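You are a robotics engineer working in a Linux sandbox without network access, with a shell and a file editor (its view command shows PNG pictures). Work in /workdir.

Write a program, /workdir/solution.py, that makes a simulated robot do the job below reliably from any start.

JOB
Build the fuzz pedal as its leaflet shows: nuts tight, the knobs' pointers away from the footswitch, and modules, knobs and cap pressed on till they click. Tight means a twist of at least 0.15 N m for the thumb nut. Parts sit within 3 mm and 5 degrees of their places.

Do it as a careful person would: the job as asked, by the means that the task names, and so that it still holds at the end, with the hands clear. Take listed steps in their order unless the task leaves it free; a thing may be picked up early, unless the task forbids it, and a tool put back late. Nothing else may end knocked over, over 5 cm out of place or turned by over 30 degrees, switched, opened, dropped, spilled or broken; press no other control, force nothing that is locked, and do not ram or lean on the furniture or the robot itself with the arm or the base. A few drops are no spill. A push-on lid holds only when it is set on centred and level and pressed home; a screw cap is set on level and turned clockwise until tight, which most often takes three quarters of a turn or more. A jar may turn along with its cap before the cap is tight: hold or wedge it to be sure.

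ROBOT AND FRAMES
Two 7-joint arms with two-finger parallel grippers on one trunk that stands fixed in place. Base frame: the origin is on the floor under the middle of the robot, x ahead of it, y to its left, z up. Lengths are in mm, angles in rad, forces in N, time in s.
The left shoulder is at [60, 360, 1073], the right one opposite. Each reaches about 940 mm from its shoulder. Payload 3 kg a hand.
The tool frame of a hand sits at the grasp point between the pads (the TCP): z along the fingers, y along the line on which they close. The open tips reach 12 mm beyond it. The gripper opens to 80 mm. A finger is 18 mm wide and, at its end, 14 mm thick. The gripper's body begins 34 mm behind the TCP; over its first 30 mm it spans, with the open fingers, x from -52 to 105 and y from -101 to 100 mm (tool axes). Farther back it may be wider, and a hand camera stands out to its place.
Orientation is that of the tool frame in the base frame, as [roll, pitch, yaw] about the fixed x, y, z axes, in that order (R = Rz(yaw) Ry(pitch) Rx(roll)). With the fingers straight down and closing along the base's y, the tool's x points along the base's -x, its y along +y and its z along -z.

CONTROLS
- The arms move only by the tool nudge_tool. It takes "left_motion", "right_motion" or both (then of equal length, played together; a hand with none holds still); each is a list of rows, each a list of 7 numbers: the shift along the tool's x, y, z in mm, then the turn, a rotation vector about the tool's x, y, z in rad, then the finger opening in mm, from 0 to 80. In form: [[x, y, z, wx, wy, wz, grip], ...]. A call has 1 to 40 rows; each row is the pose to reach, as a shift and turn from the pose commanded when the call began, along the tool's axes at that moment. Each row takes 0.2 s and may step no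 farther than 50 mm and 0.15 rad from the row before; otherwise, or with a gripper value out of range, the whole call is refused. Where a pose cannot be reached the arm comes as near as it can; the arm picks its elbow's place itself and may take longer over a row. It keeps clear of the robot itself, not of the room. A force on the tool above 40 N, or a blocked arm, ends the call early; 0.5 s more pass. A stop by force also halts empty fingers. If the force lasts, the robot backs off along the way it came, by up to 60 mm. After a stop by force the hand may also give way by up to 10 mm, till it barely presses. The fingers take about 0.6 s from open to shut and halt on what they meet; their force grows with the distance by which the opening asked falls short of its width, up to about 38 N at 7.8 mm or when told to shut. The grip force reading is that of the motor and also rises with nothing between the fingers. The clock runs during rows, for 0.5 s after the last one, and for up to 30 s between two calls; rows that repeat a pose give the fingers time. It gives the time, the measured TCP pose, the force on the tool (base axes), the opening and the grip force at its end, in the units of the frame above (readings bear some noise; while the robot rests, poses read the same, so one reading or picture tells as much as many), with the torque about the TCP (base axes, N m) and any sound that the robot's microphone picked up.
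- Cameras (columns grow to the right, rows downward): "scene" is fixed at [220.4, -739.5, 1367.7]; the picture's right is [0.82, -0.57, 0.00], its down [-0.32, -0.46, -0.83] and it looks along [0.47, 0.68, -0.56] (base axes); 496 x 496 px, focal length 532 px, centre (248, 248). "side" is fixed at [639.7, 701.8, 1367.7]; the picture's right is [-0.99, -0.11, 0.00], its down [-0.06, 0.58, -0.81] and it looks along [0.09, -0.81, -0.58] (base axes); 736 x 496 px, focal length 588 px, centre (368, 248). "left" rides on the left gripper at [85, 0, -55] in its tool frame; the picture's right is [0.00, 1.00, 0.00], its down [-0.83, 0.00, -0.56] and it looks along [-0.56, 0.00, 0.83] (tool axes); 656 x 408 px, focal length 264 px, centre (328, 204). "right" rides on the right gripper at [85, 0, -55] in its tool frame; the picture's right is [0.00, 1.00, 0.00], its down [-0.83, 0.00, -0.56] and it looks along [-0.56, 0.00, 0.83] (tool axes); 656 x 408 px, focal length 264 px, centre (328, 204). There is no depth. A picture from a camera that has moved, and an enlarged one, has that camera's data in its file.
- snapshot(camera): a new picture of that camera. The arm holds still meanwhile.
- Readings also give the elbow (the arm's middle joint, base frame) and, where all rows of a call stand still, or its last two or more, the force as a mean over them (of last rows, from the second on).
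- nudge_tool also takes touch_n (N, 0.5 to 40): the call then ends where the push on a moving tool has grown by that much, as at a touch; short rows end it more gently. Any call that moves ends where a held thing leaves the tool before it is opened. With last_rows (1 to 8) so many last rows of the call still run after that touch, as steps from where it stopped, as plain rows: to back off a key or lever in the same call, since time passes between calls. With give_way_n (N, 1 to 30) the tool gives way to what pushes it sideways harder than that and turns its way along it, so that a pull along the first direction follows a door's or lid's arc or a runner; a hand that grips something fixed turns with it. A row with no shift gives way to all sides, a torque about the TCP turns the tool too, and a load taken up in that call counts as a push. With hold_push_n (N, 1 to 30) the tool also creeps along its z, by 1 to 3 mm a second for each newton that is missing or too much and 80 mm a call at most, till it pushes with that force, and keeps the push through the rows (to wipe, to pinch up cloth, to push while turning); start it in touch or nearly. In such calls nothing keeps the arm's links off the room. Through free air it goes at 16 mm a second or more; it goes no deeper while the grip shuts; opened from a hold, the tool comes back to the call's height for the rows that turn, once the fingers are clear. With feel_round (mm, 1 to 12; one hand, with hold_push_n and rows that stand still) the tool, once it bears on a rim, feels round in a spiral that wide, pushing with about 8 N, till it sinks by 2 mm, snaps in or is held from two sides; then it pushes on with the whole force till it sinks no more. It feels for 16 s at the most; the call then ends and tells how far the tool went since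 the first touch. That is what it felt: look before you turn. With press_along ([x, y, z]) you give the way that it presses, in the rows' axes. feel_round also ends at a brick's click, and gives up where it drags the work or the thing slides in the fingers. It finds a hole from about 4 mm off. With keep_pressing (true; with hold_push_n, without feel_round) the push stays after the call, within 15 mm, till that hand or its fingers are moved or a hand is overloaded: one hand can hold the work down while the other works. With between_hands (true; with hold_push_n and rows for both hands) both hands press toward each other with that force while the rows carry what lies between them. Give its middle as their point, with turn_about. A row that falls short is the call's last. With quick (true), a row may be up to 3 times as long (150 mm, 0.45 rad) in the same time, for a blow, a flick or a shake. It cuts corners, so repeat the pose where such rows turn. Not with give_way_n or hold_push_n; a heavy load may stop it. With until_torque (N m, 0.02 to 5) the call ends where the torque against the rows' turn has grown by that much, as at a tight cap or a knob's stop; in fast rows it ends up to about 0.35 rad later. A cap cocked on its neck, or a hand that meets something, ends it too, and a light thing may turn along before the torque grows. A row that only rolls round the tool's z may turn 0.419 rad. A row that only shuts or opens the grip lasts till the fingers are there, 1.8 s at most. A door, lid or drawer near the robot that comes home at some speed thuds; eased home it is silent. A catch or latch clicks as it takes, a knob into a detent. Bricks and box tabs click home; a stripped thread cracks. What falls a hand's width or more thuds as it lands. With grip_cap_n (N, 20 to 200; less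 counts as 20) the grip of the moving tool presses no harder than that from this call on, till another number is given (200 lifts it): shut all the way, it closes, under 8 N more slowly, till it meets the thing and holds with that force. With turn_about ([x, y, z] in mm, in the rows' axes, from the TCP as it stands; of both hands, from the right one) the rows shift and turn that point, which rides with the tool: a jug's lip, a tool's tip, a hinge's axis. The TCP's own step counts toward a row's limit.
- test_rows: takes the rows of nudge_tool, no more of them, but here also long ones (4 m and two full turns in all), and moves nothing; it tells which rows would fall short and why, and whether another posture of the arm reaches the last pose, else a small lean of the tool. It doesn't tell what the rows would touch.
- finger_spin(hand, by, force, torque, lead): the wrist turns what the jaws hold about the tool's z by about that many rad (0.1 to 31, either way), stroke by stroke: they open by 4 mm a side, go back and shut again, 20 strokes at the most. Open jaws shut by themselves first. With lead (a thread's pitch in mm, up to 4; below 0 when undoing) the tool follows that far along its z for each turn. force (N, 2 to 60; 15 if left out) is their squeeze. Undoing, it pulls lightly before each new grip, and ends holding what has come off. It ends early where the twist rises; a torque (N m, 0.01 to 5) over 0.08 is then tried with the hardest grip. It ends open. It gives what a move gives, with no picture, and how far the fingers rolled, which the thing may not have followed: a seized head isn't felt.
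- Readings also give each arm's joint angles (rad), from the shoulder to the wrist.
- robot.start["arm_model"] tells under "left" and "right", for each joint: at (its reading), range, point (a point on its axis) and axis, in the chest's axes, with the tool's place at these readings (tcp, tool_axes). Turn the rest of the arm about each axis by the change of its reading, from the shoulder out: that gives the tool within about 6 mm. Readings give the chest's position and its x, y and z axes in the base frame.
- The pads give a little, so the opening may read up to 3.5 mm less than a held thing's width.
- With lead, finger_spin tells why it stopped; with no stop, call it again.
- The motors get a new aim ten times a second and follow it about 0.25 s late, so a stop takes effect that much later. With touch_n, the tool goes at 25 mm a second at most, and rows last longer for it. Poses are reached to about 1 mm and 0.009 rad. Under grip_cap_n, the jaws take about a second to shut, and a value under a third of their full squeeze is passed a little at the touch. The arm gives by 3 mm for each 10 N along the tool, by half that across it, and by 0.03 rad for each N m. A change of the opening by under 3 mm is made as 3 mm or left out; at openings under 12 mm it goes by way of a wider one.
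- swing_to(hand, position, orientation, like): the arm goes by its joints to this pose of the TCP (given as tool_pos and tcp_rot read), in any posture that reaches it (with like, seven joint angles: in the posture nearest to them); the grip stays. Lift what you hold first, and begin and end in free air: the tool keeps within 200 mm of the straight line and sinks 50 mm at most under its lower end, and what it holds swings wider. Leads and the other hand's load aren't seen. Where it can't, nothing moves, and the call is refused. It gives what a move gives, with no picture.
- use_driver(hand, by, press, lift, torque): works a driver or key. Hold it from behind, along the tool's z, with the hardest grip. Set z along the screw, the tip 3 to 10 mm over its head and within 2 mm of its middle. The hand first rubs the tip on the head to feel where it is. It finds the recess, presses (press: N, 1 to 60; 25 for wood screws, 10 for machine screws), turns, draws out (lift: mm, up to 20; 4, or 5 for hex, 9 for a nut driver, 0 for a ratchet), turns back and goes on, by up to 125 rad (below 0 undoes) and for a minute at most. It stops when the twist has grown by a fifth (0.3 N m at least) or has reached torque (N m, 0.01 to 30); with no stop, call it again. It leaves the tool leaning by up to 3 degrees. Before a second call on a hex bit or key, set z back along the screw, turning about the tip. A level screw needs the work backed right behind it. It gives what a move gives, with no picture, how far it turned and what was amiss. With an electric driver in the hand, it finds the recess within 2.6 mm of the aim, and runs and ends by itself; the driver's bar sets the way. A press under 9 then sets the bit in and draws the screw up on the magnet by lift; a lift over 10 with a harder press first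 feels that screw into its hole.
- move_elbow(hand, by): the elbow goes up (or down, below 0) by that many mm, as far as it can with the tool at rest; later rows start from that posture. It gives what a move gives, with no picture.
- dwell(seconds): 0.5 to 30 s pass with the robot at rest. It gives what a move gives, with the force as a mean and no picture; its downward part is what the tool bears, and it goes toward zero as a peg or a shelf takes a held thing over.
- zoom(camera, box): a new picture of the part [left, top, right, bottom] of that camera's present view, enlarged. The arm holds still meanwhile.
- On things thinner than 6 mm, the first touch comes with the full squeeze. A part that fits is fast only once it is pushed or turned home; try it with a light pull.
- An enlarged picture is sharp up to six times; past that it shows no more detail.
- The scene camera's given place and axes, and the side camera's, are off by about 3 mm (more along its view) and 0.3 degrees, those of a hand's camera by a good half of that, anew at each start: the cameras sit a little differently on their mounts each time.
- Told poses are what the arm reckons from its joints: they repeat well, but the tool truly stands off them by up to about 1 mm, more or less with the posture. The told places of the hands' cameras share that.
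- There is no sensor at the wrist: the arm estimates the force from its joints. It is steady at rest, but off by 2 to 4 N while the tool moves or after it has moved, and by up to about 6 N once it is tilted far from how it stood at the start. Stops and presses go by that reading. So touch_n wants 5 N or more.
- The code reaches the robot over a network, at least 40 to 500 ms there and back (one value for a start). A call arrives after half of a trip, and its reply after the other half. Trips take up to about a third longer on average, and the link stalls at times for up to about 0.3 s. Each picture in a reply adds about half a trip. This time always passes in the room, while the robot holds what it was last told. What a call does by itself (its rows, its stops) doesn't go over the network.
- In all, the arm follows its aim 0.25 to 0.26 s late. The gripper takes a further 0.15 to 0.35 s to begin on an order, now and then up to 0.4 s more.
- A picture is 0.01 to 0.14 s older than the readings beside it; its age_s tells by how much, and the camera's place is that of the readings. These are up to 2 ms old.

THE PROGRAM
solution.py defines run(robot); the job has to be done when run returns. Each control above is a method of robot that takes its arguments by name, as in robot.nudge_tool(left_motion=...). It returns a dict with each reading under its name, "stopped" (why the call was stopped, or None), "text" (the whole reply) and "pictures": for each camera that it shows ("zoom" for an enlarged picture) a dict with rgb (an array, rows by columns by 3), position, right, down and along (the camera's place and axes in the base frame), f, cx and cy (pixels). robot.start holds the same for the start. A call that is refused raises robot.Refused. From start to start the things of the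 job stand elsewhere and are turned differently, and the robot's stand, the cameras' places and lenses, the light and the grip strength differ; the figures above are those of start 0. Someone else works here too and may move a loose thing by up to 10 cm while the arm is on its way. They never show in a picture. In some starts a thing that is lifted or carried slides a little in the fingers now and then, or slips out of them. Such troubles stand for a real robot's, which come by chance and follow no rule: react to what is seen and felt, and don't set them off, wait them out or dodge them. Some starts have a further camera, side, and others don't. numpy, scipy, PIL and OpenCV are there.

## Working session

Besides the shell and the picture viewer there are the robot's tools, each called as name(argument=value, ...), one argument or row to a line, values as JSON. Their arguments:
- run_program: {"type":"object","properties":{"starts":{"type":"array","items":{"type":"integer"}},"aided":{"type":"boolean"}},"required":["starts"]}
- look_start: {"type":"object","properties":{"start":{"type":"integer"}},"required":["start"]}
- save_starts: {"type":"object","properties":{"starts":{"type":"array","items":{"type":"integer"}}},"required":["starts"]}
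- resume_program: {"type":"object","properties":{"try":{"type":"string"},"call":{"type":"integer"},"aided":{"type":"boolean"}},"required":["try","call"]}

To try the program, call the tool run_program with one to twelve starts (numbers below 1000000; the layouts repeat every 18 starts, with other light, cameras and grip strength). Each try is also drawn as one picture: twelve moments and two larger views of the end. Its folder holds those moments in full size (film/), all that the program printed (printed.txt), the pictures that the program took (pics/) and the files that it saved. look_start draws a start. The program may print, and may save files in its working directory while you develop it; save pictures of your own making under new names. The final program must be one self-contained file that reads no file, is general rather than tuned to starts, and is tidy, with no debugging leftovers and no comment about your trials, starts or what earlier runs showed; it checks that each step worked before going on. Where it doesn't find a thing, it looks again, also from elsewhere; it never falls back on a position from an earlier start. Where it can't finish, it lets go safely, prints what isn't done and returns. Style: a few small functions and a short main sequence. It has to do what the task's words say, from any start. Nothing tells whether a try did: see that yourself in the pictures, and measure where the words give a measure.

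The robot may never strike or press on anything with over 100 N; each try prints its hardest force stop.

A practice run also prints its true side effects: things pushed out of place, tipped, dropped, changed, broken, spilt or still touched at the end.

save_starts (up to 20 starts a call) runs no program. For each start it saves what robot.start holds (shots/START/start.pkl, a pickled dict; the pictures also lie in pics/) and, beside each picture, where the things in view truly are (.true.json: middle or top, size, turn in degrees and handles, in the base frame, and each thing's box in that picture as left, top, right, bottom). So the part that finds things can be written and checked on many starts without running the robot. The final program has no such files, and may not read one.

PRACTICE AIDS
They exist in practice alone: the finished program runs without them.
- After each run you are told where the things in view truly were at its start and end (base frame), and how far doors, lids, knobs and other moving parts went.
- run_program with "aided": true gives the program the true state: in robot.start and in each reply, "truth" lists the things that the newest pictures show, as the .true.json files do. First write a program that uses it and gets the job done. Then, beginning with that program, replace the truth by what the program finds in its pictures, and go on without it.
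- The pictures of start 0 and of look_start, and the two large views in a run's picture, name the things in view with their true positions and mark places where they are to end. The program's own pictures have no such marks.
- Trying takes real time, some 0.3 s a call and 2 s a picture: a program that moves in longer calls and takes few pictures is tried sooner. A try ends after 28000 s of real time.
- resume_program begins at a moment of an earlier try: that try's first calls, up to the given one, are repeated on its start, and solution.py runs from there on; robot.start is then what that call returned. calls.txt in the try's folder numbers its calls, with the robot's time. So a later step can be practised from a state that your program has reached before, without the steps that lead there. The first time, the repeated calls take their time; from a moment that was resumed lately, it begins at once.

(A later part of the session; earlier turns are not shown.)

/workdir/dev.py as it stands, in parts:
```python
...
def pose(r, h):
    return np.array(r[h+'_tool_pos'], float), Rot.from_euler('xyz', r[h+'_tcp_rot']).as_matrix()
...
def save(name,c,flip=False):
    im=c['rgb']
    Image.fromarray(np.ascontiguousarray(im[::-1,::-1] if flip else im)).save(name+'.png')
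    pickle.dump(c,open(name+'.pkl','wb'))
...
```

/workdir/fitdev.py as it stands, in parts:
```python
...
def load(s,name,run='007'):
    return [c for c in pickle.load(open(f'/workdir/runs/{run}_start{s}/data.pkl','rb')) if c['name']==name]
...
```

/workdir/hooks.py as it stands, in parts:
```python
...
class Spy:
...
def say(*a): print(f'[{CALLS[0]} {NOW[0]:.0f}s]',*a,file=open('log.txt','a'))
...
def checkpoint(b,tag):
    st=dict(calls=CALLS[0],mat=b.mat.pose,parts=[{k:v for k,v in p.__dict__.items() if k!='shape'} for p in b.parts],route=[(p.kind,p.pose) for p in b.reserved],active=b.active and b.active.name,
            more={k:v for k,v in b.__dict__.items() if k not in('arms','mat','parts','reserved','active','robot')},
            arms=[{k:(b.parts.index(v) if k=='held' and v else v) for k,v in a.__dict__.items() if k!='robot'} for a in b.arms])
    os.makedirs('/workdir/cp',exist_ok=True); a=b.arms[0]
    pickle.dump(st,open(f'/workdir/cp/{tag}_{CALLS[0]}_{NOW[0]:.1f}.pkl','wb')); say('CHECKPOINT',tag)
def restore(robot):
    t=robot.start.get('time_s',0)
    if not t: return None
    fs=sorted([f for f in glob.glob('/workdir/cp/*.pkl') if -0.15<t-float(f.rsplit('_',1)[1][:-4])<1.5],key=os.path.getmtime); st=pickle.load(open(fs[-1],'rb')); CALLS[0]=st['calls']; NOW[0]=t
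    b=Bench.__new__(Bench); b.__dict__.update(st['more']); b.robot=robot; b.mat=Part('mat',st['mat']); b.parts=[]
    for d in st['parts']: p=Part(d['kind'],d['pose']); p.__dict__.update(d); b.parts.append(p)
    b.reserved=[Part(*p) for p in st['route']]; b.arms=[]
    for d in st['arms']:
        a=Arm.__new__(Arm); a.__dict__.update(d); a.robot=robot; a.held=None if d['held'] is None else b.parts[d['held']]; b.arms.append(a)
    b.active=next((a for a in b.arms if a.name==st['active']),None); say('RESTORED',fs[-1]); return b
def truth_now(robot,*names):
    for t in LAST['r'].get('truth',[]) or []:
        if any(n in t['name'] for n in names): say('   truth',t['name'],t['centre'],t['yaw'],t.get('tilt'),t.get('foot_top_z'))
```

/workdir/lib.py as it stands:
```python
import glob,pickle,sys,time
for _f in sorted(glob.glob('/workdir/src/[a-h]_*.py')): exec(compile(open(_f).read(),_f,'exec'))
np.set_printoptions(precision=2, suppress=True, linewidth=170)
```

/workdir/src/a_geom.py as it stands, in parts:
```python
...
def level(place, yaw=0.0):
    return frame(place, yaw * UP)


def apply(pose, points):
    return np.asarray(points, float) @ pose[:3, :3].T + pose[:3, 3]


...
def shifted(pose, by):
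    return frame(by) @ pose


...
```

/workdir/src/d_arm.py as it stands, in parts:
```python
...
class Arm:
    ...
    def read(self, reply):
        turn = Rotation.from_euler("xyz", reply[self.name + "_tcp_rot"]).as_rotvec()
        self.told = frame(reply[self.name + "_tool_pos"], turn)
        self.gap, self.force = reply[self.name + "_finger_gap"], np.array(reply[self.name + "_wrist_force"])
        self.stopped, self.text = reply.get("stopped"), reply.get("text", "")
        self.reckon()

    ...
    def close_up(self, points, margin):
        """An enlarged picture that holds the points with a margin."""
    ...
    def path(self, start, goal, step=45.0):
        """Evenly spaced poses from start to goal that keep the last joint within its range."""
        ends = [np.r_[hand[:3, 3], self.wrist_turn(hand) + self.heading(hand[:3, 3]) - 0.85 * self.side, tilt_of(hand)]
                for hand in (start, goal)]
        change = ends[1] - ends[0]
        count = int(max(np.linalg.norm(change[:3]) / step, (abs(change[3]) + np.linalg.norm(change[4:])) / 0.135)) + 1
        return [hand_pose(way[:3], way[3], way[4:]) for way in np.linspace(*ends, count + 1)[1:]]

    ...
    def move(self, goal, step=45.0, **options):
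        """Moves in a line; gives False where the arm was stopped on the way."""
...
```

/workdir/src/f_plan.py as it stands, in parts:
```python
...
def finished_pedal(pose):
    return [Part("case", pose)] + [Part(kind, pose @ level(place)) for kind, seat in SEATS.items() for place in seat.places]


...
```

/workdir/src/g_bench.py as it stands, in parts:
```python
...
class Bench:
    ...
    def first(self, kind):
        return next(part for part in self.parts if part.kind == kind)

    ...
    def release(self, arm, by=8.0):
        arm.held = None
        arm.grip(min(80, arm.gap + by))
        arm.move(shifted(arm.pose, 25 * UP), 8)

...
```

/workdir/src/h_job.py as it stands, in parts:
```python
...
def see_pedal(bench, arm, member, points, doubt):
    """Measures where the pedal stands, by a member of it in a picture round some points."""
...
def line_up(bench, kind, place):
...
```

```bash
cd /workdir && for d in runs/00[2-7]* runs/018*; do echo $d $(ls $d) ; ls $d/pics | tr '\n' ' ' | cut -c1-600; echo; done; ls v pics | head -80; cat shots/0/pics/*scene*.true.json | head -c 3000
```

```text
runs/002_start0 calls.txt film film.png pics printed.txt solution.py
000_left.json 000_left.png 000_right.json 000_right.png 000_scene.json 000_scene.png 000_side.json 000_side.png 001_zoom.json 001_zoom.png 005_left.json 005_left.png 006_zoom.json 006_zoom.png 008_left.json 008_left.png 009_zoom.json 009_zoom.png 

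runs/003_start0 calls.txt film film.png leaf.pkl leaf.png p1.pkl p1.png p10.pkl p10.png p2.pkl p2.png p3.pkl p3.png p4.pkl p4.png p5.pkl p5.png p6.pkl p6.png p7.pkl p7.png p8.pkl p8.png p9.pkl p9.png pics printed.txt solution.py
000_left.json 000_left.png 000_right.json 000_right.png 000_scene.json 000_scene.png 000_side.json 000_side.png 005_left.json 005_left.png 007_left.json 007_left.png 008_zoom.json 008_zoom.png 009_zoom.json 009_zoom.png 010_zoom.json 010_zoom.png 012_zoom.json 012_zoom.png 013_zoom.json 013_zoom.png 014_zoom.json 014_zoom.png 015_zoom.json 015_zoom.png 016_zoom.json 016_zoom.png 017_zoom.json 017_zoom.png 018_zoom.json 018_zoom.png 

runs/004_start0 bat.pkl bat.png brd.pkl brd.png c0.pkl c0.png c1.pkl c1.png calls.txt cap.pkl cap.png case0.pkl case0.png case1.pkl case1.png case2.pkl case2.png case3.pkl case3.png film film.png knob.pkl knob.png lid0.pkl lid0.png nut.pkl nut.png pics printed.txt rmod.pkl rmod.png rmod2.pkl rmod2.png rmod3.pkl rmod3.png solution.py ymod.pkl ymod.png
000_left.json 000_left.png 000_right.json 000_right.png 000_scene.json 000_scene.png 000_side.json 000_side.png 003_right.json 003_right.png 005_zoom.json 005_zoom.png 008_right.json 008_right.png 009_zoom.json 009_zoom.png 012_right.json 012_right.png 013_zoom.json 013_zoom.png 016_right.json 016_right.png 017_zoom.json 017_zoom.png 021_right.json 021_right.png 022_zoom.json 022_zoom.png 025_right.json 025_right.png 026_zoom.json 026_zoom.png 027_zoom.json 027_zoom.png 029_right.json 029_right.png 030_zoom.json 030_zoom.png 032_zoom.json 032_zoom.png 036_left.json 036_left.png 037_zoom.json 0

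runs/005_start0 c0.pkl c0.png c1.pkl c1.png calls.txt closed.pkl closed.png closed_scene.pkl closed_scene.png closed_side.pkl closed_side.png film film.png pics printed.txt rmod.pkl rmod.png solution.py
000_left.json 000_left.png 000_right.json 000_right.png 000_scene.json 000_scene.png 000_side.json 000_side.png 004_left.json 004_left.png 005_zoom.json 005_zoom.png 010_right.json 010_right.png 011_zoom.json 011_zoom.png 012_zoom.json 012_zoom.png 016_right.json 016_right.png 020_right.json 020_right.png 021_side.json 021_side.png 

runs/006_start0 calls.txt f0.pkl f0.png f16.pkl f16.png f40.pkl f40.png f80.pkl f80.png film film.png fz0.pkl fz0.png fz16.pkl fz16.png fz40.pkl fz40.png fz80.pkl fz80.png pics printed.txt solution.py
000_left.json 000_left.png 000_right.json 000_right.png 000_scene.json 000_scene.png 000_side.json 000_side.png 031_right.json 031_right.png 035_right.json 035_right.png 036_zoom.json 036_zoom.png 038_right.json 038_right.png 039_zoom.json 039_zoom.png 042_right.json 042_right.png 043_zoom.json 043_zoom.png 046_right.json 046_right.png 047_zoom.json 047_zoom.png 

runs/007_start0 calls.txt data.pkl film film.png pics printed.txt solution.py
000_left.json 000_left.png 000_right.json 000_right.png 000_scene.json 000_scene.png 000_side.json 000_side.png 006_zoom.json 006_zoom.png 009_zoom.json 009_zoom.png 011_zoom.json 011_zoom.png 016_zoom.json 016_zoom.png 022_zoom.json 022_zoom.png 027_zoom.json 027_zoom.png 032_zoom.json 032_zoom.png 037_zoom.json 037_zoom.png 042_zoom.json 042_zoom.png 047_zoom.json 047_zoom.png 054_zoom.json 054_zoom.png 056_zoom.json 056_zoom.png 059_zoom.json 059_zoom.png 064_zoom.json 064_zoom.png 069_zoom.json 069_zoom.png 074_zoom.json 074_zoom.png 079_zoom.json 079_zoom.png 084_zoom.json 084_zoom.png 08

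runs/007_start6 calls.txt data.pkl film film.png pics printed.txt solution.py
000_left.json 000_left.png 000_right.json 000_right.png 000_scene.json 000_scene.png 000_side.json 000_side.png 006_zoom.json 006_zoom.png 008_zoom.json 008_zoom.png 011_zoom.json 011_zoom.png 016_zoom.json 016_zoom.png 021_zoom.json 021_zoom.png 026_zoom.json 026_zoom.png 031_zoom.json 031_zoom.png 036_zoom.json 036_zoom.png 041_zoom.json 041_zoom.png 046_zoom.json 046_zoom.png 051_zoom.json 051_zoom.png 056_zoom.json 056_zoom.png 063_zoom.json 063_zoom.png 065_zoom.json 065_zoom.png 068_zoom.json 068_zoom.png 073_zoom.json 073_zoom.png 078_zoom.json 078_zoom.png 083_zoom.json 083_zoom.png 08

runs/007_start7 calls.txt data.pkl film film.png pics printed.txt solution.py
000_left.json 000_left.png 000_right.json 000_right.png 000_scene.json 000_scene.png 000_side.json 000_side.png 006_zoom.json 006_zoom.png 008_zoom.json 008_zoom.png 011_zoom.json 011_zoom.png 016_zoom.json 016_zoom.png 021_zoom.json 021_zoom.png 026_zoom.json 026_zoom.png 031_zoom.json 031_zoom.png 036_zoom.json 036_zoom.png 040_zoom.json 040_zoom.png 045_zoom.json 045_zoom.png 051_zoom.json 051_zoom.png 054_zoom.json 054_zoom.png 056_zoom.json 056_zoom.png 061_zoom.json 061_zoom.png 066_zoom.json 066_zoom.png 071_zoom.json 071_zoom.png 076_zoom.json 076_zoom.png 081_zoom.json 081_zoom.png 08

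runs/018_start2 calls.txt end-122.png end58.png film film.png log.txt o pics printed.txt solution.py
152_zoom.json 152_zoom.png 155_zoom.json 155_zoom.png 158_zoom.json 158_zoom.png 160_zoom.json 160_zoom.png 164_zoom.json 164_zoom.png 177_zoom.json 177_zoom.png 181_zoom.json 181_zoom.png 198_zoom.json 198_zoom.png 201_zoom.json 201_zoom.png 205_zoom.json 205_zoom.png 209_zoom.json 209_zoom.png 210_zoom.json 210_zoom.png 213_zoom.json 213_zoom.png 230_zoom.json 230_zoom.png 231_zoom.json 231_zoom.png 

pics:

v:
a.png
b.png
found0.pkl
found1.pkl
found10.pkl
found11.pkl
found12.pkl
found13.pkl
found14.pkl
found15.pkl
found16.pkl
found17.pkl
found2.pkl
found3.pkl
found4.pkl
found5.pkl
found6.pkl
found7.pkl
found8.pkl
found9.pkl
m.jpg
m2.jpg
m_left_0.png
m_left_1.png
m_left_2.png
m_right_0.png
m_right_1.png
m_right_2.png
m_scene_0.png
m_scene_1.png
m_scene_2.png
m_side_0.png
m_side_1.png
m_side_2.png
t0.png
t1.png
t2.png
t3.png
t4.png
t5.png
{"time_s": 0.0, "things": [{"name": "nine volt battery", "centre": [709.0, 253.0, 757.0], "size": [26.0, 48.0, 17.0], "yaw": 131.0, "tilt": 0, "foot_top_z": [748.0, 765.0], "box": [167, 194, 180, 204]}, {"name": "circuit board", "centre": [882.0, 210.0, 774.0], "size": [104.0, 105.0, 44.0], "yaw": 150.0, "tilt": 5, "foot_top_z": [746.0, 803.0]}, {"name": "pedal lid", "centre": [879.0, -303.0, 765.0], "size": [145.0, 120.0, 22.0], "yaw": 85.0, "tilt": 5, "foot_top_z": [748.0, 782.0], "box": [355, 273, 464, 336]}, {"name": "red clipping module", "centre": [639.0, 119.0, 754.0], "size": [16.0, 12.0, 19.0], "yaw": -80.0, "tilt": 90, "foot_top_z": [748.0, 760.0], "box": [171, 233, 183, 243]}, {"name": "yellow clipping module", "centre": [719.0, -164.0, 754.0], "size": [16.0, 12.0, 19.0], "yaw": 115.0, "tilt": 90, "foot_top_z": [748.0, 760.0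], "box": [283, 288, 295, 300]}, {"name": "thumb nut", "centre": [609.0, -64.0, 754.0], "size": [25.0, 25.0, 13.0], "yaw": -122.0, "tilt": 0, "foot_top_z": [748.0, 761.0], "box": [202, 280, 216, 292]}, {"name": "thumb nut", "centre": [705.0, -345.0, 754.0], "size": [25.0, 25.0, 13.0], "yaw": -27.0, "tilt": 0, "foot_top_z": [748.0, 761.0], "box": [345, 348, 361, 364]}, {"name": "pedal knob", "centre": [633.0, -171.0, 756.0], "size": [19.0, 19.0, 16.0], "yaw": -54.0, "tilt": 0, "foot_top_z": [748.0, 764.0], "box": [247, 306, 258, 320]}, {"name": "pedal knob", "centre": [773.0, -227.0, 756.0], "size": [19.0, 19.0, 16.0], "yaw": 81.0, "tilt": 0, "foot_top_z": [748.0, 764.0], "box": [329, 294, 340, 308]}, {"name": "pedal knob", "centre": [737.0, -481.0, 756.0], "size": [19.0, 19.0, 16.0], "yaw": -42.0, "tilt": 0, "foot_top_z": [748.0, 764.0], "box": [428, 395, 444, 413]}, {"name": "footswitch cap", "centre": [621.0, -1.0, 754.0], "size": [24.0, 24.0, 13.0], "yaw": 114.0, "tilt": 0, "foot_top_z": [748.0, 761.0], "box": [191, 262, 204, 275]}, {"name": "pedal board", "centre": [753.0, -114.0, 748.0], "size": [740.0, 350.0, 16.0], "yaw": -90.0, "tilt": 0, "foot_top_z": [740.0, 756.0], "box": [124, 199, 496, 468]}, {"name": "pedal case", "centre": [808.0, -114.0, 776.0], "size": [153.0, 120.0, 56.0], "yaw": -90.0, "tilt": 0, "foot_top_z": [748.0, 804.0], "box": [263, 232, 359, 296]}]}
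```

View /workdir/start0/pics/000_scene.png

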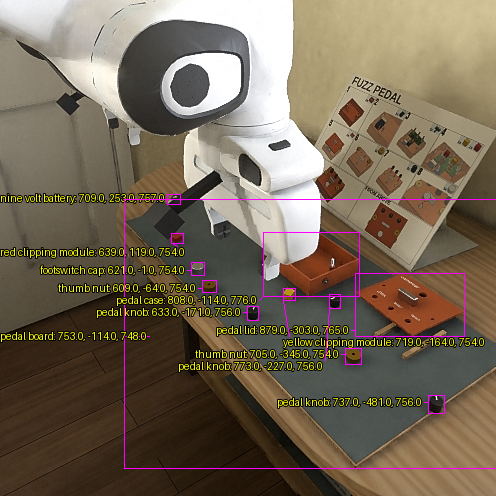

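```bash
cd /workdir && cat mont.py; python mont.py v/a.png 3 0.8 runs/003_start0/p[1-9].png; python mont.py v/b.png 2 1 runs/018_start2/end58.png runs/018_start2/end-122.png runs/004_start0/rmod.png runs/004_start0/ymod.png runs/004_start0/rmod2.png runs/004_start0/rmod3.png
```

```text
import sys
from PIL import Image
def mont(out,files,cols,scale=1.0):
    ims=[Image.open(f).convert('RGB') for f in files]
    if scale!=1: ims=[i.resize((int(i.width*scale),int(i.height*scale)),Image.LANCZOS) for i in ims]
    w=max(i.width for i in ims); h=max(i.height for i in ims)
    rows=(len(ims)+cols-1)//cols
    M=Image.new('RGB',(w*cols,h*rows))
    for i,im in enumerate(ims): M.paste(im,((i%cols)*w,(i//cols)*h))
    M.save(out)
if __name__=='__main__':
    mont(sys.argv[1],sys.argv[4:],int(sys.argv[2]),float(sys.argv[3]))
```

View /workdir/v/a.png

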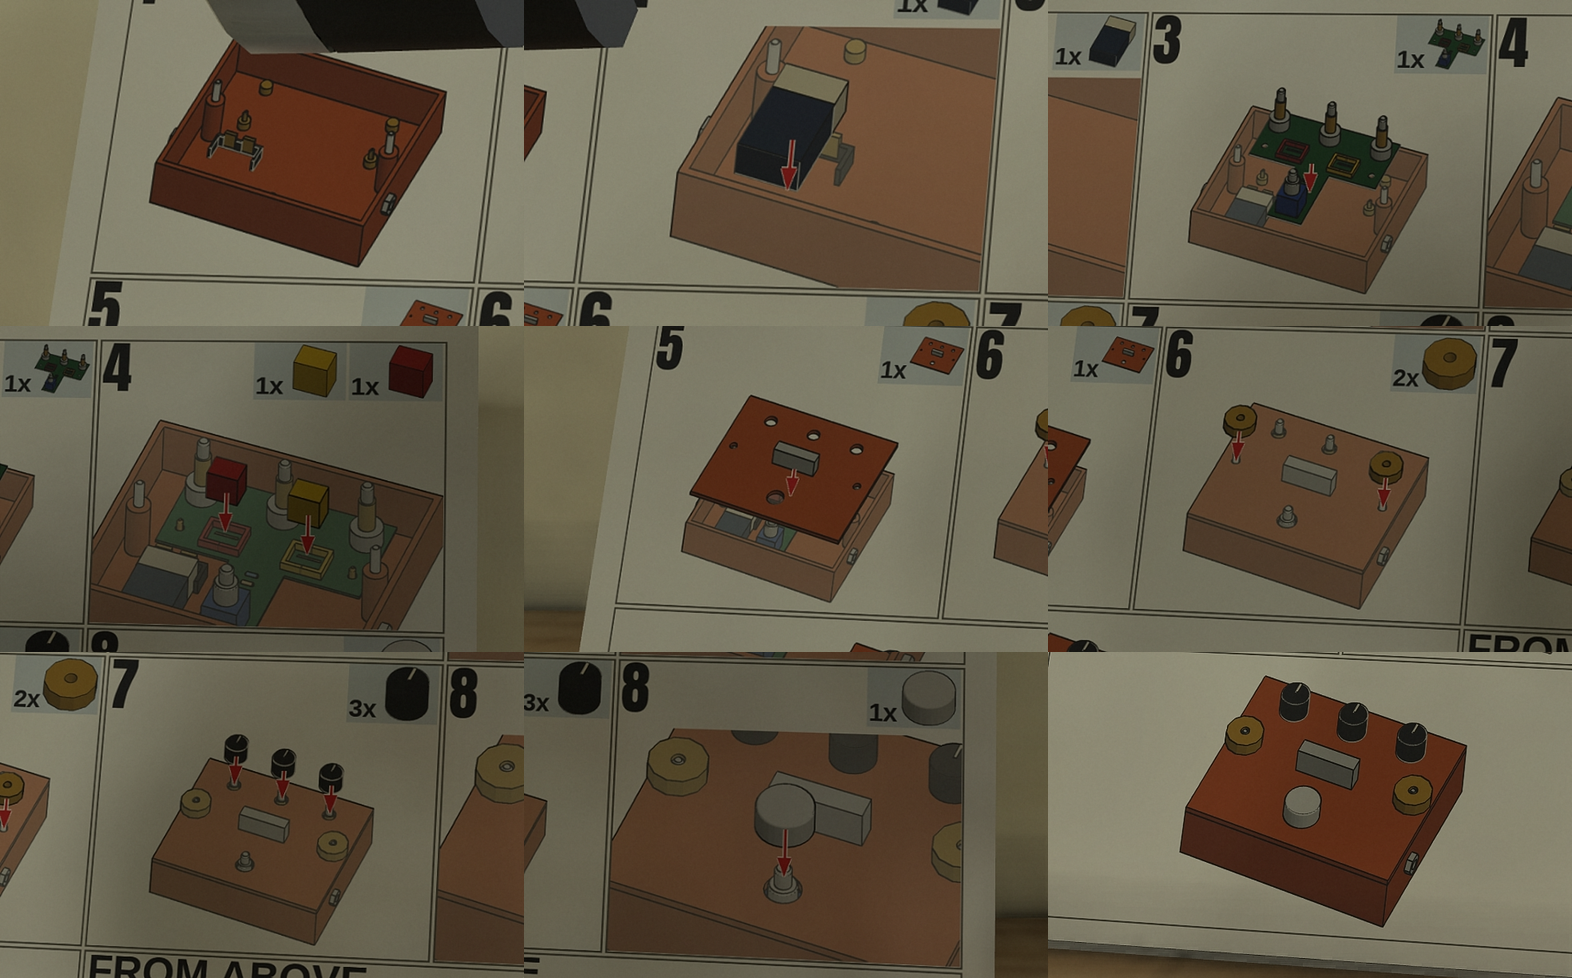

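View /workdir/v/b.png

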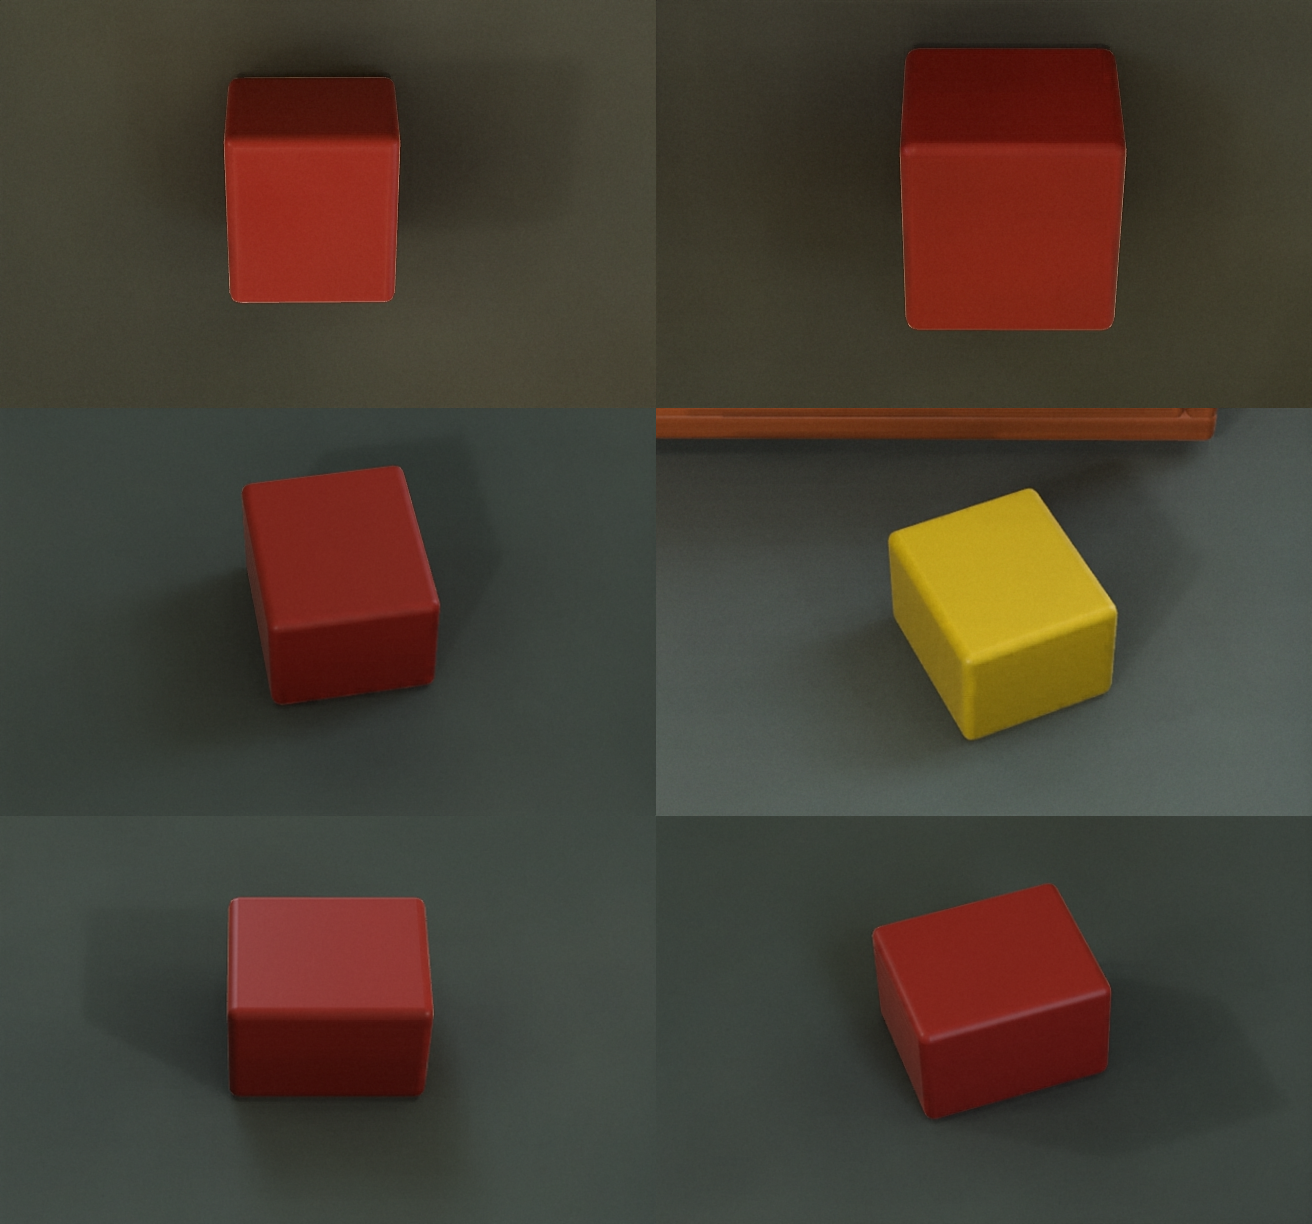

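```bash
cd /workdir && tail -5 runs/016_start2/calls.txt | cut -c1-200; grep -n CHECKPOINT runs/016_start2/log.txt; sed -n '230,234p' runs/016_start2/calls.txt | cut -c1-150
cat > solution.py <<'EOF'
exec(open('/workdir/lib.py').read()); exec(open('/workdir/hooks.py').read())
def run(robot):
    robot=Spy(robot); b=restore(robot); L,R=b.arms; LIMIT[0]=70
    case=b.first('case')
    for k in ('red','yellow','battery'): b.first(k).pose=case.pose@level(SEATS[k][1][0])
    b.reserved=finished_pedal(case.pose)
    arm,part,owner,hand=line_up(b,'lid',SEATS['lid'][1][0]); checkpoint(b,'lidover'); truth_now(0,'lid','case')
    arm.move(hand(-2),1,touch_n=6); say('LEFT',arm.pose[:3,3]-hand(0)[:3,3])
    if arm.pose[2,3]-hand(0)[2,3]>3: return
    b.release(arm); part.mounted=True; part.pose=case.pose@level(SEATS['lid'][1][0])
    arm.go(shifted(arm.pose,30*UP)); see_pedal(b,arm,part,apply(part.pose,part.shape.corners),1.5); truth_now(0,'lid','case'); checkpoint(b,'lid')
    arm,part,owner,hand=line_up(b,'nut',SEATS['nut'][1][0]); checkpoint(b,'nutover'); truth_now(0,'nut','case')
    arm.move(hand(-1),.5,touch_n=6); say('LEFT',arm.pose[:3,3]-hand(0)[:3,3]); checkpoint(b,'nuton')
    for i in range(3):
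        arm.read(robot.finger_spin(hand=arm.name,by=6.28,lead=0.8)); say(arm.text); say('LEFT',arm.pose[:3,3]-hand(0)[:3,3])
        Image.fromarray(arm.close_up(apply(owner.pose@level(SEATS['nut'][1][0]),part.shape.corners),10).rgb).save(f'n{i}.png'); truth_now(0,'nut','case')
EOF
```

```text
228 396.2 s nudge_tool
229 398.1 s nudge_tool
230 399.4 s nudge_tool
231 399.5 s zoom
232 401.0 s zoom
36:[158 266s] CHECKPOINT redover
59:[169 287s] CHECKPOINT red
112:[221 379s] CHECKPOINT yellowover
135:[232 399s] CHECKPOINT yellow
230 399.4 s nudge_tool
231 399.5 s zoom
232 401.0 s zoom
```

resume_program(
  try="016_start2",
  call=232,
  aided=true,
)

```text
start 2: the program crashed; ended at 401 s after 0 calls; force stops 1, the hardest at 40 N; side effects: none; picture: runs/019_start2/film.png
truly, at the start (base frame, mm): nine volt battery middle [641.0, 305.0, 757.0], turned 154.0 degrees; circuit board middle [788.0, 346.0, 770.0], turned 110.0 degrees; pedal lid middle [823.0, -259.0, 767.0], turned -90.0 degrees; red clipping module middle [635.0, 156.0, 754.0], turned -32.0 degrees; yellow clipping module middle [751.0, 203.0, 754.0], turned 68.0 degrees; thumb nut middle [684.0, -250.0, 754.0], turned 94.0 degrees; thumb nut middle [620.0, -59.0, 754.0], turned 123.0 degrees; pedal knob middle [610.0, -124.0, 756.0], turned -173.0 degrees; pedal knob middle [719.0, -140.0, 756.0], turned 162.0 degrees; pedal knob middle [734.0, -379.0, 756.0], turned -146.0 degrees; footswitch cap middle [612.0, -351.0, 754.0], turned -56.0 degrees; pedal board middle [753.0, -14.0, 748.0], turned -90.0 degrees; pedal case middle [808.0, -14.0, 776.0], turned -90.0 degrees
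truly, at the end (base frame, mm): nine volt battery middle [662.0, 40.0, 763.0], turned -90.0 degrees; circuit board middle [694.0, 1.0, 782.0], turned -90.0 degrees; pedal lid middle [823.0, -260.0, 767.0], turned -90.0 degrees; red clipping module middle [709.0, 22.0, 771.0], turned -90.0 degrees; yellow clipping module middle [709.0, -20.0, 771.0], turned -90.0 degrees; thumb nut middle [684.0, -250.0, 754.0], turned 94.0 degrees; thumb nut middle [601.0, -84.0, 754.0], turned 101.0 degrees; pedal knob middle [610.0, -124.0, 756.0], turned -173.0 degrees; pedal knob middle [719.0, -140.0, 756.0], turned 162.0 degrees; pedal knob middle [734.0, -379.0, 756.0], turned -146.0 degrees; footswitch cap middle [612.0, -351.0, 754.0], turned -56.0 degrees; pedal case middle [692.0, 2.0, 776.0], turned -90.0 degrees; pedal board middle [753.0, -15.0, 748.0], turned -90.0 degrees; pedal leaflet middle [1084.0, 33.0, 873.0], turned -96.0 degrees
Traceback (most recent call last):
  File "solution.py", line 3, in run
    robot=Spy(robot); b=restore(robot); L,R=b.arms; LIMIT[0]=70
                        ~~~~~~~^^^^^^^
  File "<string>", line 59, in restore
IndexError: list index out of range
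```

```bash
cd /workdir && python - <<'EOF'
s=open('hooks.py').read()
s=s.replace("""<1.5],key=os.path.getmtime); st=pickle.load(open(fs[-1],'rb'))""","""<4],key=lambda f:(float(f.rsplit('_',1)[1][:-4]),os.path.getmtime(f))); st=pickle.load(open(fs[-1],'rb'))""")
open('hooks.py','w').write(s)
EOF
```

```text
(no output)
```

resume_program(
  try="016_start2",
  call=232,
  aided=true,
)

```text
start 2: the program ran to its end; ended at 566 s after 52 calls; force stops 0; side effects: none; picture: runs/020_start2/film.png
truly, at the start (base frame, mm): nine volt battery middle [641.0, 305.0, 757.0], turned 154.0 degrees; circuit board middle [788.0, 346.0, 770.0], turned 110.0 degrees; pedal lid middle [823.0, -259.0, 767.0], turned -90.0 degrees; red clipping module middle [635.0, 156.0, 754.0], turned -32.0 degrees; yellow clipping module middle [751.0, 203.0, 754.0], turned 68.0 degrees; thumb nut middle [684.0, -250.0, 754.0], turned 94.0 degrees; thumb nut middle [620.0, -59.0, 754.0], turned 123.0 degrees; pedal knob middle [610.0, -124.0, 756.0], turned -173.0 degrees; pedal knob middle [719.0, -140.0, 756.0], turned 162.0 degrees; pedal knob middle [734.0, -379.0, 756.0], turned -146.0 degrees; footswitch cap middle [612.0, -351.0, 754.0], turned -56.0 degrees; pedal board middle [753.0, -14.0, 748.0], turned -90.0 degrees; pedal case middle [808.0, -14.0, 776.0], turned -90.0 degrees
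truly, at the end (base frame, mm): nine volt battery middle [662.0, 42.0, 763.0], turned -91.0 degrees; circuit board middle [694.0, 3.0, 782.0], turned -91.0 degrees; pedal lid middle [693.0, 4.0, 798.0], turned -91.0 degrees; red clipping module middle [709.0, 23.0, 771.0], turned -91.0 degrees; yellow clipping module middle [709.0, -18.0, 771.0], turned -91.0 degrees; thumb nut middle [695.0, 64.0, 800.0], turned 110.0 degrees; thumb nut middle [601.0, -84.0, 754.0], turned 101.0 degrees; pedal knob middle [610.0, -124.0, 756.0], turned -173.0 degrees; pedal knob middle [719.0, -140.0, 756.0], turned 162.0 degrees; pedal knob middle [734.0, -379.0, 756.0], turned -146.0 degrees; footswitch cap middle [612.0, -351.0, 754.0], turned -56.0 degrees; pedal case middle [692.0, 3.0, 776.0], turned -91.0 degrees; pedal board middle [753.0, -15.0, 748.0], turned -90.0 degrees; pedal leaflet middle [1084.0, 33.0, 873.0], turned -96.0 degrees
```

```bash
cd /workdir && cut -c1-330 runs/020_start2/log.txt | grep -v -E '^(left_|right_|chest|time_s|left j|right j)'; python mont.py v/a.png 3 0.75 runs/020_start2/n?.png runs/020_start2/o/*.jpg
```

```text
[232 401s] RESTORED /workdir/cp/yellow_232_399.4.pkl
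[233 403s]     l 5 [709.75 -19.44 899.92] e [ 0.5  -0.4  -0.08] [ 0. -0. -0.] F [ 1.7 -1.5 -0.7] g 19.1 19.1  
[234 406s]     l 13 [ 541.25  429.86 1002.12] e [ 1.25 -0.14  2.12] [ 2.  3. -1.] F [-0.3 -0.7  0.7] g 19.1 19.1  
[235 409s]     r 11 [ 824.41 -259.45  841.68] e [-0.89  0.26 -1.57] [ 2. -0.  2.] F [ 0.5 -1.8  1.3] g 16.0 15.8  
[236 409s]   fit lid 1 m 0.39 [ 824.07 -260.31  756.72] yaw -179.8 lean 5.0 d [-0.35  0.43 -0.64] [ 0.13 -0.7   0.15]
[237 413s]     r 15 [ 822.76 -260.58  840.64] e [-0.24 -0.22 -0.19] [-3. -2.  1.] F [-0.2 -0.4 -0.9] g 46.0 45.8  
[238 413s]   fit lid 1 m 0.73 [ 821.75 -260.2   756.29] yaw 0.0 lean 0.0 d [ 0.56  4.01 -2.43] [-6.06 -2.2  -3.05]
[239 417s]     r 15 [ 823.4  -260.17  840.05] e [-0.36  0.01 -0.24] [-3. -2.  0.] F [-0.8 -0.7 -1. ] g 16.0 15.8  
[240 417s]   fit lid 1 m 0.77 [ 822.   -260.18  756.3 ] yaw 0.0 lean 0.2 d [ 0.28 -1.56  2.52] [-0.16 -0.04  0.05]
[241 419s]     r 3 [ 823.95 -259.83  819.95] e [-0.04  0.29 -0.35] [-1. -0.  0.] F [-0.4 -1.  -0.7] g 16.0 15.8  
[242 421s]     r 6 [ 824.25 -259.93  795.15] e [ 0.26  0.19 -0.15] [-1. -0.  0.] F [-2.2 -1.  -0.9] g 16.0 15.8 {'touch_n': 10} 
[243 421s]   fit lid 2 m 0.77 [ 821.95 -260.18  756.01] yaw 0.0 lean 0.1 d [-0.05 -0.01 -0.29] [ 0.05 -0.01 -0.01]
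[244 423s]     r 5 [ 823.97 -260.04  787.03] e [0.04 0.1  0.02] [-2.  0.  0.] F [-1.5 -0.8 -1.2] g 16.0 15.8 {'touch_n': 8} 
[245 425s]     r 7 [ 823.67 -259.64  775.13] e [-0.26  0.5   0.12] [-2.  0.  0.] F [-0.7 -0.5  0.2] g 16.0 15.8 {'touch_n': 8} 
[246 427s]     r 2 [ 823.67 -259.64  775.13] e [0. 0. 0.] [-0. -0. -0.] F [-1.9  0.   1.7] g 0.0 9.7  
[247 427s]   fit lid 1 m 0.76 [ 821.86 -259.92  755.75] yaw -0.0 lean 0.1 d [-0.12 -0.35 -0.39] [ 0.18 -0.   -0.06]
[248 429s]     r 6 [ 823.65 -259.93  830.04] e [-0.3 -0.4 -0.2] [-0. -0.  0.] F [-0.1 -0.1 -3.7] g 0.0 9.7  
[249 432s]     r 9 [695.75   2.47 834.84] e [ 0.54 -0.08  0.88] [6. 2. 1.] F [-0.3 -0.8 -2.1] g 0.0 9.7  
[250 432s]   fit lid 1 m 0.72 [693.07   2.08 815.53] yaw -0.1 lean 0.5 d [-0.03 -0.05 -0.13] [ 0.08 -0.13 -0.01]
[251 432s]   fit case 1 m 0.61 [691.65   0.78 746.73] yaw -0.0 lean 0.0 d [-1.59 -1.38  0.17] [-0.02  0.    0.18]
[252 434s]     r 3 [694.1    0.75 834.64] e [ 0.28 -0.48  0.39] [ 8. -3. -1.] F [ 0.5  0.  -1.7] g 0.0 9.7  
[253 436s]     r 4 [693.8    1.45 828.54] e [-0.02  0.22  0.29] [-2.  3. -0.] F [-0.3 -0.6 -1.1] g 0.0 9.7 {'touch_n': 8} 
[254 436s]   fit case 1 m 0.96 [691.04   0.92 746.91] yaw -0.1 lean 0.1 d [-0.61  0.09  0.17] [ 0.09 -0.   -0.09]
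[255 438s]     r 4 [692.96   1.36 824.93] e [-0.26  0.11  0.5 ] [-5.  3.  0.] F [-0.1 -0.5 -1.7] g 0.0 9.7 {'touch_n': 8} 
[255 438s] CHECKPOINT lidover
[255 438s]    truth pedal lid [692.0, 1.0, 817.0] -90.0 0 [805.0, 829.0]
[255 438s]    truth pedal case [692.0, 2.0, 776.0] -90.0 0 [748.0, 804.0]
[256 444s]     r 24 [693.66   1.96 805.93] e [0.44 0.71 2.5 ] [-0. -4.  0.] F [ 0.2 -0.4  1. ] g 0.0 9.7 {'touch_n': 6} stopped in row 24 (right hand): TOUCH; 's line, as far along as the tool got
[256 444s] LEFT [0.44 0.71 0.5 ]
[257 445s]     r 2 [693.66   1.86 805.93] e [ 0.  -0.1  0. ] [0. 0. 0.] F [ 1.1 -0.3  0.1] g 17.7 17.8  
[258 447s]     r 6 [693.86   1.86 831.13] e [0.2 0.  0.2] [0. 0. 0.] F [ 0.7 -1.1 -3.6] g 17.7 17.8  
[259 448s]     r 3 [693.56   1.56 860.53] e [-0.3 -0.3 -0.6] [0. 0. 0.] F [-0.7 -0.8 -1.5] g 17.7 17.8  
[260 448s]   fit lid 1 m 0.75 [691.58   0.5  787.19] yaw -0.1 lean 0.0 d [ 0.54 -0.35  1.28] [ 0.   -0.02  0.07]
[260 448s]    truth pedal lid [693.0, 2.0, 798.0] -90.0 0 [787.0, 809.0]
[260 448s]    truth pedal case [692.0, 2.0, 776.0] -90.0 0 [748.0, 804.0]
[260 448s] CHECKPOINT lid
[261 451s]     r 8 [ 685.44 -251.6   828.75] e [-0.33 -0.64 -0.  ] [ 2. -1.  2.] F [-1.4 -1.6  0.1] g 30.2 30.7  
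[262 451s]   fit nut 1 m 0.81 [ 682.86 -250.42  746.74] yaw 18.9 lean 0.2 d [-0.04  0.9  -1.67] [-0.16 -0.07  3.88]
[263 453s]     r 3 [ 682.92 -250.61  808.01] e [ 0.09 -0.24 -0.23] [ 0.  3. -2.] F [ 0.  -0.3 -0.3] g 30.2 30.7  
[264 455s]     r 6 [ 683.02 -250.31  783.31] e [0.19 0.06 0.07] [ 2.  2. -2.] F [-0.1  0.3  0.3] g 30.2 30.7 {'touch_n': 10} 
[265 455s]   fit nut 2 m 0.82 [ 682.81 -250.43  746.77] yaw 19.1 lean 0.2 d [-0.05 -0.01  0.03] [-0.02 -0.05  0.19]
[266 456s]     r 4 [ 682.63 -250.6   775.31] e [-0.15 -0.22  0.04] [1. 1. 2.] F [-0.6 -0.2  0.3] g 30.2 30.7 {'touch_n': 8} 
[267 459s]     r 7 [ 682.53 -250.4   763.51] e [-0.25 -0.02  0.24] [1. 1. 2.] F [ 0.3 -0.5  1.1] g 30.2 30.7 {'touch_n': 8} 
[268 460s]     r 2 [ 682.63 -250.4   763.61] e [0.1 0.  0.1] [-0. -0.  0.] F [ 0.6 -0.6  1.1] g 0.0 22.4  
[269 460s]   fit nut 1 m 0.81 [ 682.39 -251.32  747.49] yaw 20.3 lean 0.6 d [-0.24 -0.64  0.35] [-0.43  0.11  1.07]
[270 463s]     r 7 [ 681.93 -250.5   832.44] e [-0.7   0.1  -0.42] [-0. -0. -0.] F [ 0.4 -0.1 -1.8] g 0.0 22.4  
[271 465s]     r 9 [693.83  62.5  832.84] e [ 0.08  0.9  -0.02] [-2. -3. -3.] F [-1.4 -1.9 -0.2] g 0.0 22.4  
[272 465s]   fit nut 1 m 0.85 [693.96  61.22 816.62] yaw 30.3 lean 0.2 d [-0.05 -0.05  0.05] [-0.06  0.13  0.65]
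[273 465s]   fit lid 1 m 0.71 [691.85   1.57 787.  ] yaw -0.0 lean 0.1 d [ 0.25  1.08 -0.18] [-0.1  -0.06  0.05]
[274 467s]     r 3 [694.82  63.2  831.92] e [ 0.84  0.47 -0.08] [-1. -1.  6.] F [-1.2 -1.9  0.3] g 0.0 22.4  
[275 469s]     r 4 [694.92  63.1  825.62] e [ 0.94  0.37 -0.38] [-1. -1. -3.] F [-1.7 -1.5  0.3] g 0.0 22.4 {'touch_n': 8} 
[276 469s]   fit case 1 m 0.85 [691.37   0.27 747.9 ] yaw 0.2 lean 0.0 d [-0.52 -1.23 -0.11] [-0.01 -0.01  0.17]
[277 471s]     r 5 [693.62  61.07 822.41] e [ 0.29 -0.35  0.42] [-3. -1. -6.] F [-1.8 -0.9 -0.3] g 0.0 22.4 {'touch_n': 8} 
[277 471s] CHECKPOINT nutover
[277 471s]    truth thumb nut [695.0, 61.0, 814.0] 111.0 0 [807.0, 820.0]
[277 471s]    truth thumb nut [601.0, -84.0, 754.0] 101.0 0 [748.0, 761.0]
[277 471s]    truth pedal case [692.0, 2.0, 776.0] -90.0 0 [748.0, 804.0]
[278 477s]     r 37 [693.42  61.47 811.11] e [0.09 0.05 6.12] [-1. -1.  1.] F [-1.6 -1.3  1.9] g 0.0 22.3 {'touch_n': 6} stopped in row 28 (right hand): TOUCH; 's line, as far along as the tool got
[278 477s] LEFT [0.09 0.05 5.12]
[278 477s] CHECKPOINT nuton
[279 506s] time_s: 505.9
stops so far: 1, the hardest at 40 N
fingers rolled: 6.283
strokes: 4
[279 506s] LEFT [ 0.49 -0.75  3.92]
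[280 506s]    truth thumb nut [695.0, 62.0, 801.0] 111.0 0 [795.0, 808.0]
[280 506s]    truth thumb nut [601.0, -84.0, 754.0] 101.0 0 [748.0, 761.0]
[280 506s]    truth pedal case [692.0, 2.0, 776.0] -90.0 0 [748.0, 804.0]
[281 536s] time_s: 535.7
stops so far: 1, the hardest at 40 N
fingers rolled: 6.283
strokes: 4
[281 536s] LEFT [0.01 0.99 3.24]
[282 536s]    truth thumb nut [695.0, 63.0, 801.0] 110.0 0 [794.0, 807.0]
[282 536s]    truth thumb nut [601.0, -84.0, 754.0] 101.0 0 [748.0, 761.0]
[282 536s]    truth pedal case [692.0, 3.0, 776.0] -91.0 0 [748.0, 804.0]
[283 566s] time_s: 565.5
stops so far: 1, the hardest at 40 N
fingers rolled: 6.283
strokes: 4
[283 566s] LEFT [0.75 1.16 2.79]
[284 566s]    truth thumb nut [695.0, 64.0, 800.0] 110.0 0 [793.0, 806.0]
[284 566s]    truth thumb nut [601.0, -84.0, 754.0] 101.0 0 [748.0, 761.0]
[284 566s]    truth pedal case [692.0, 3.0, 776.0] -91.0 0 [748.0, 804.0]
```

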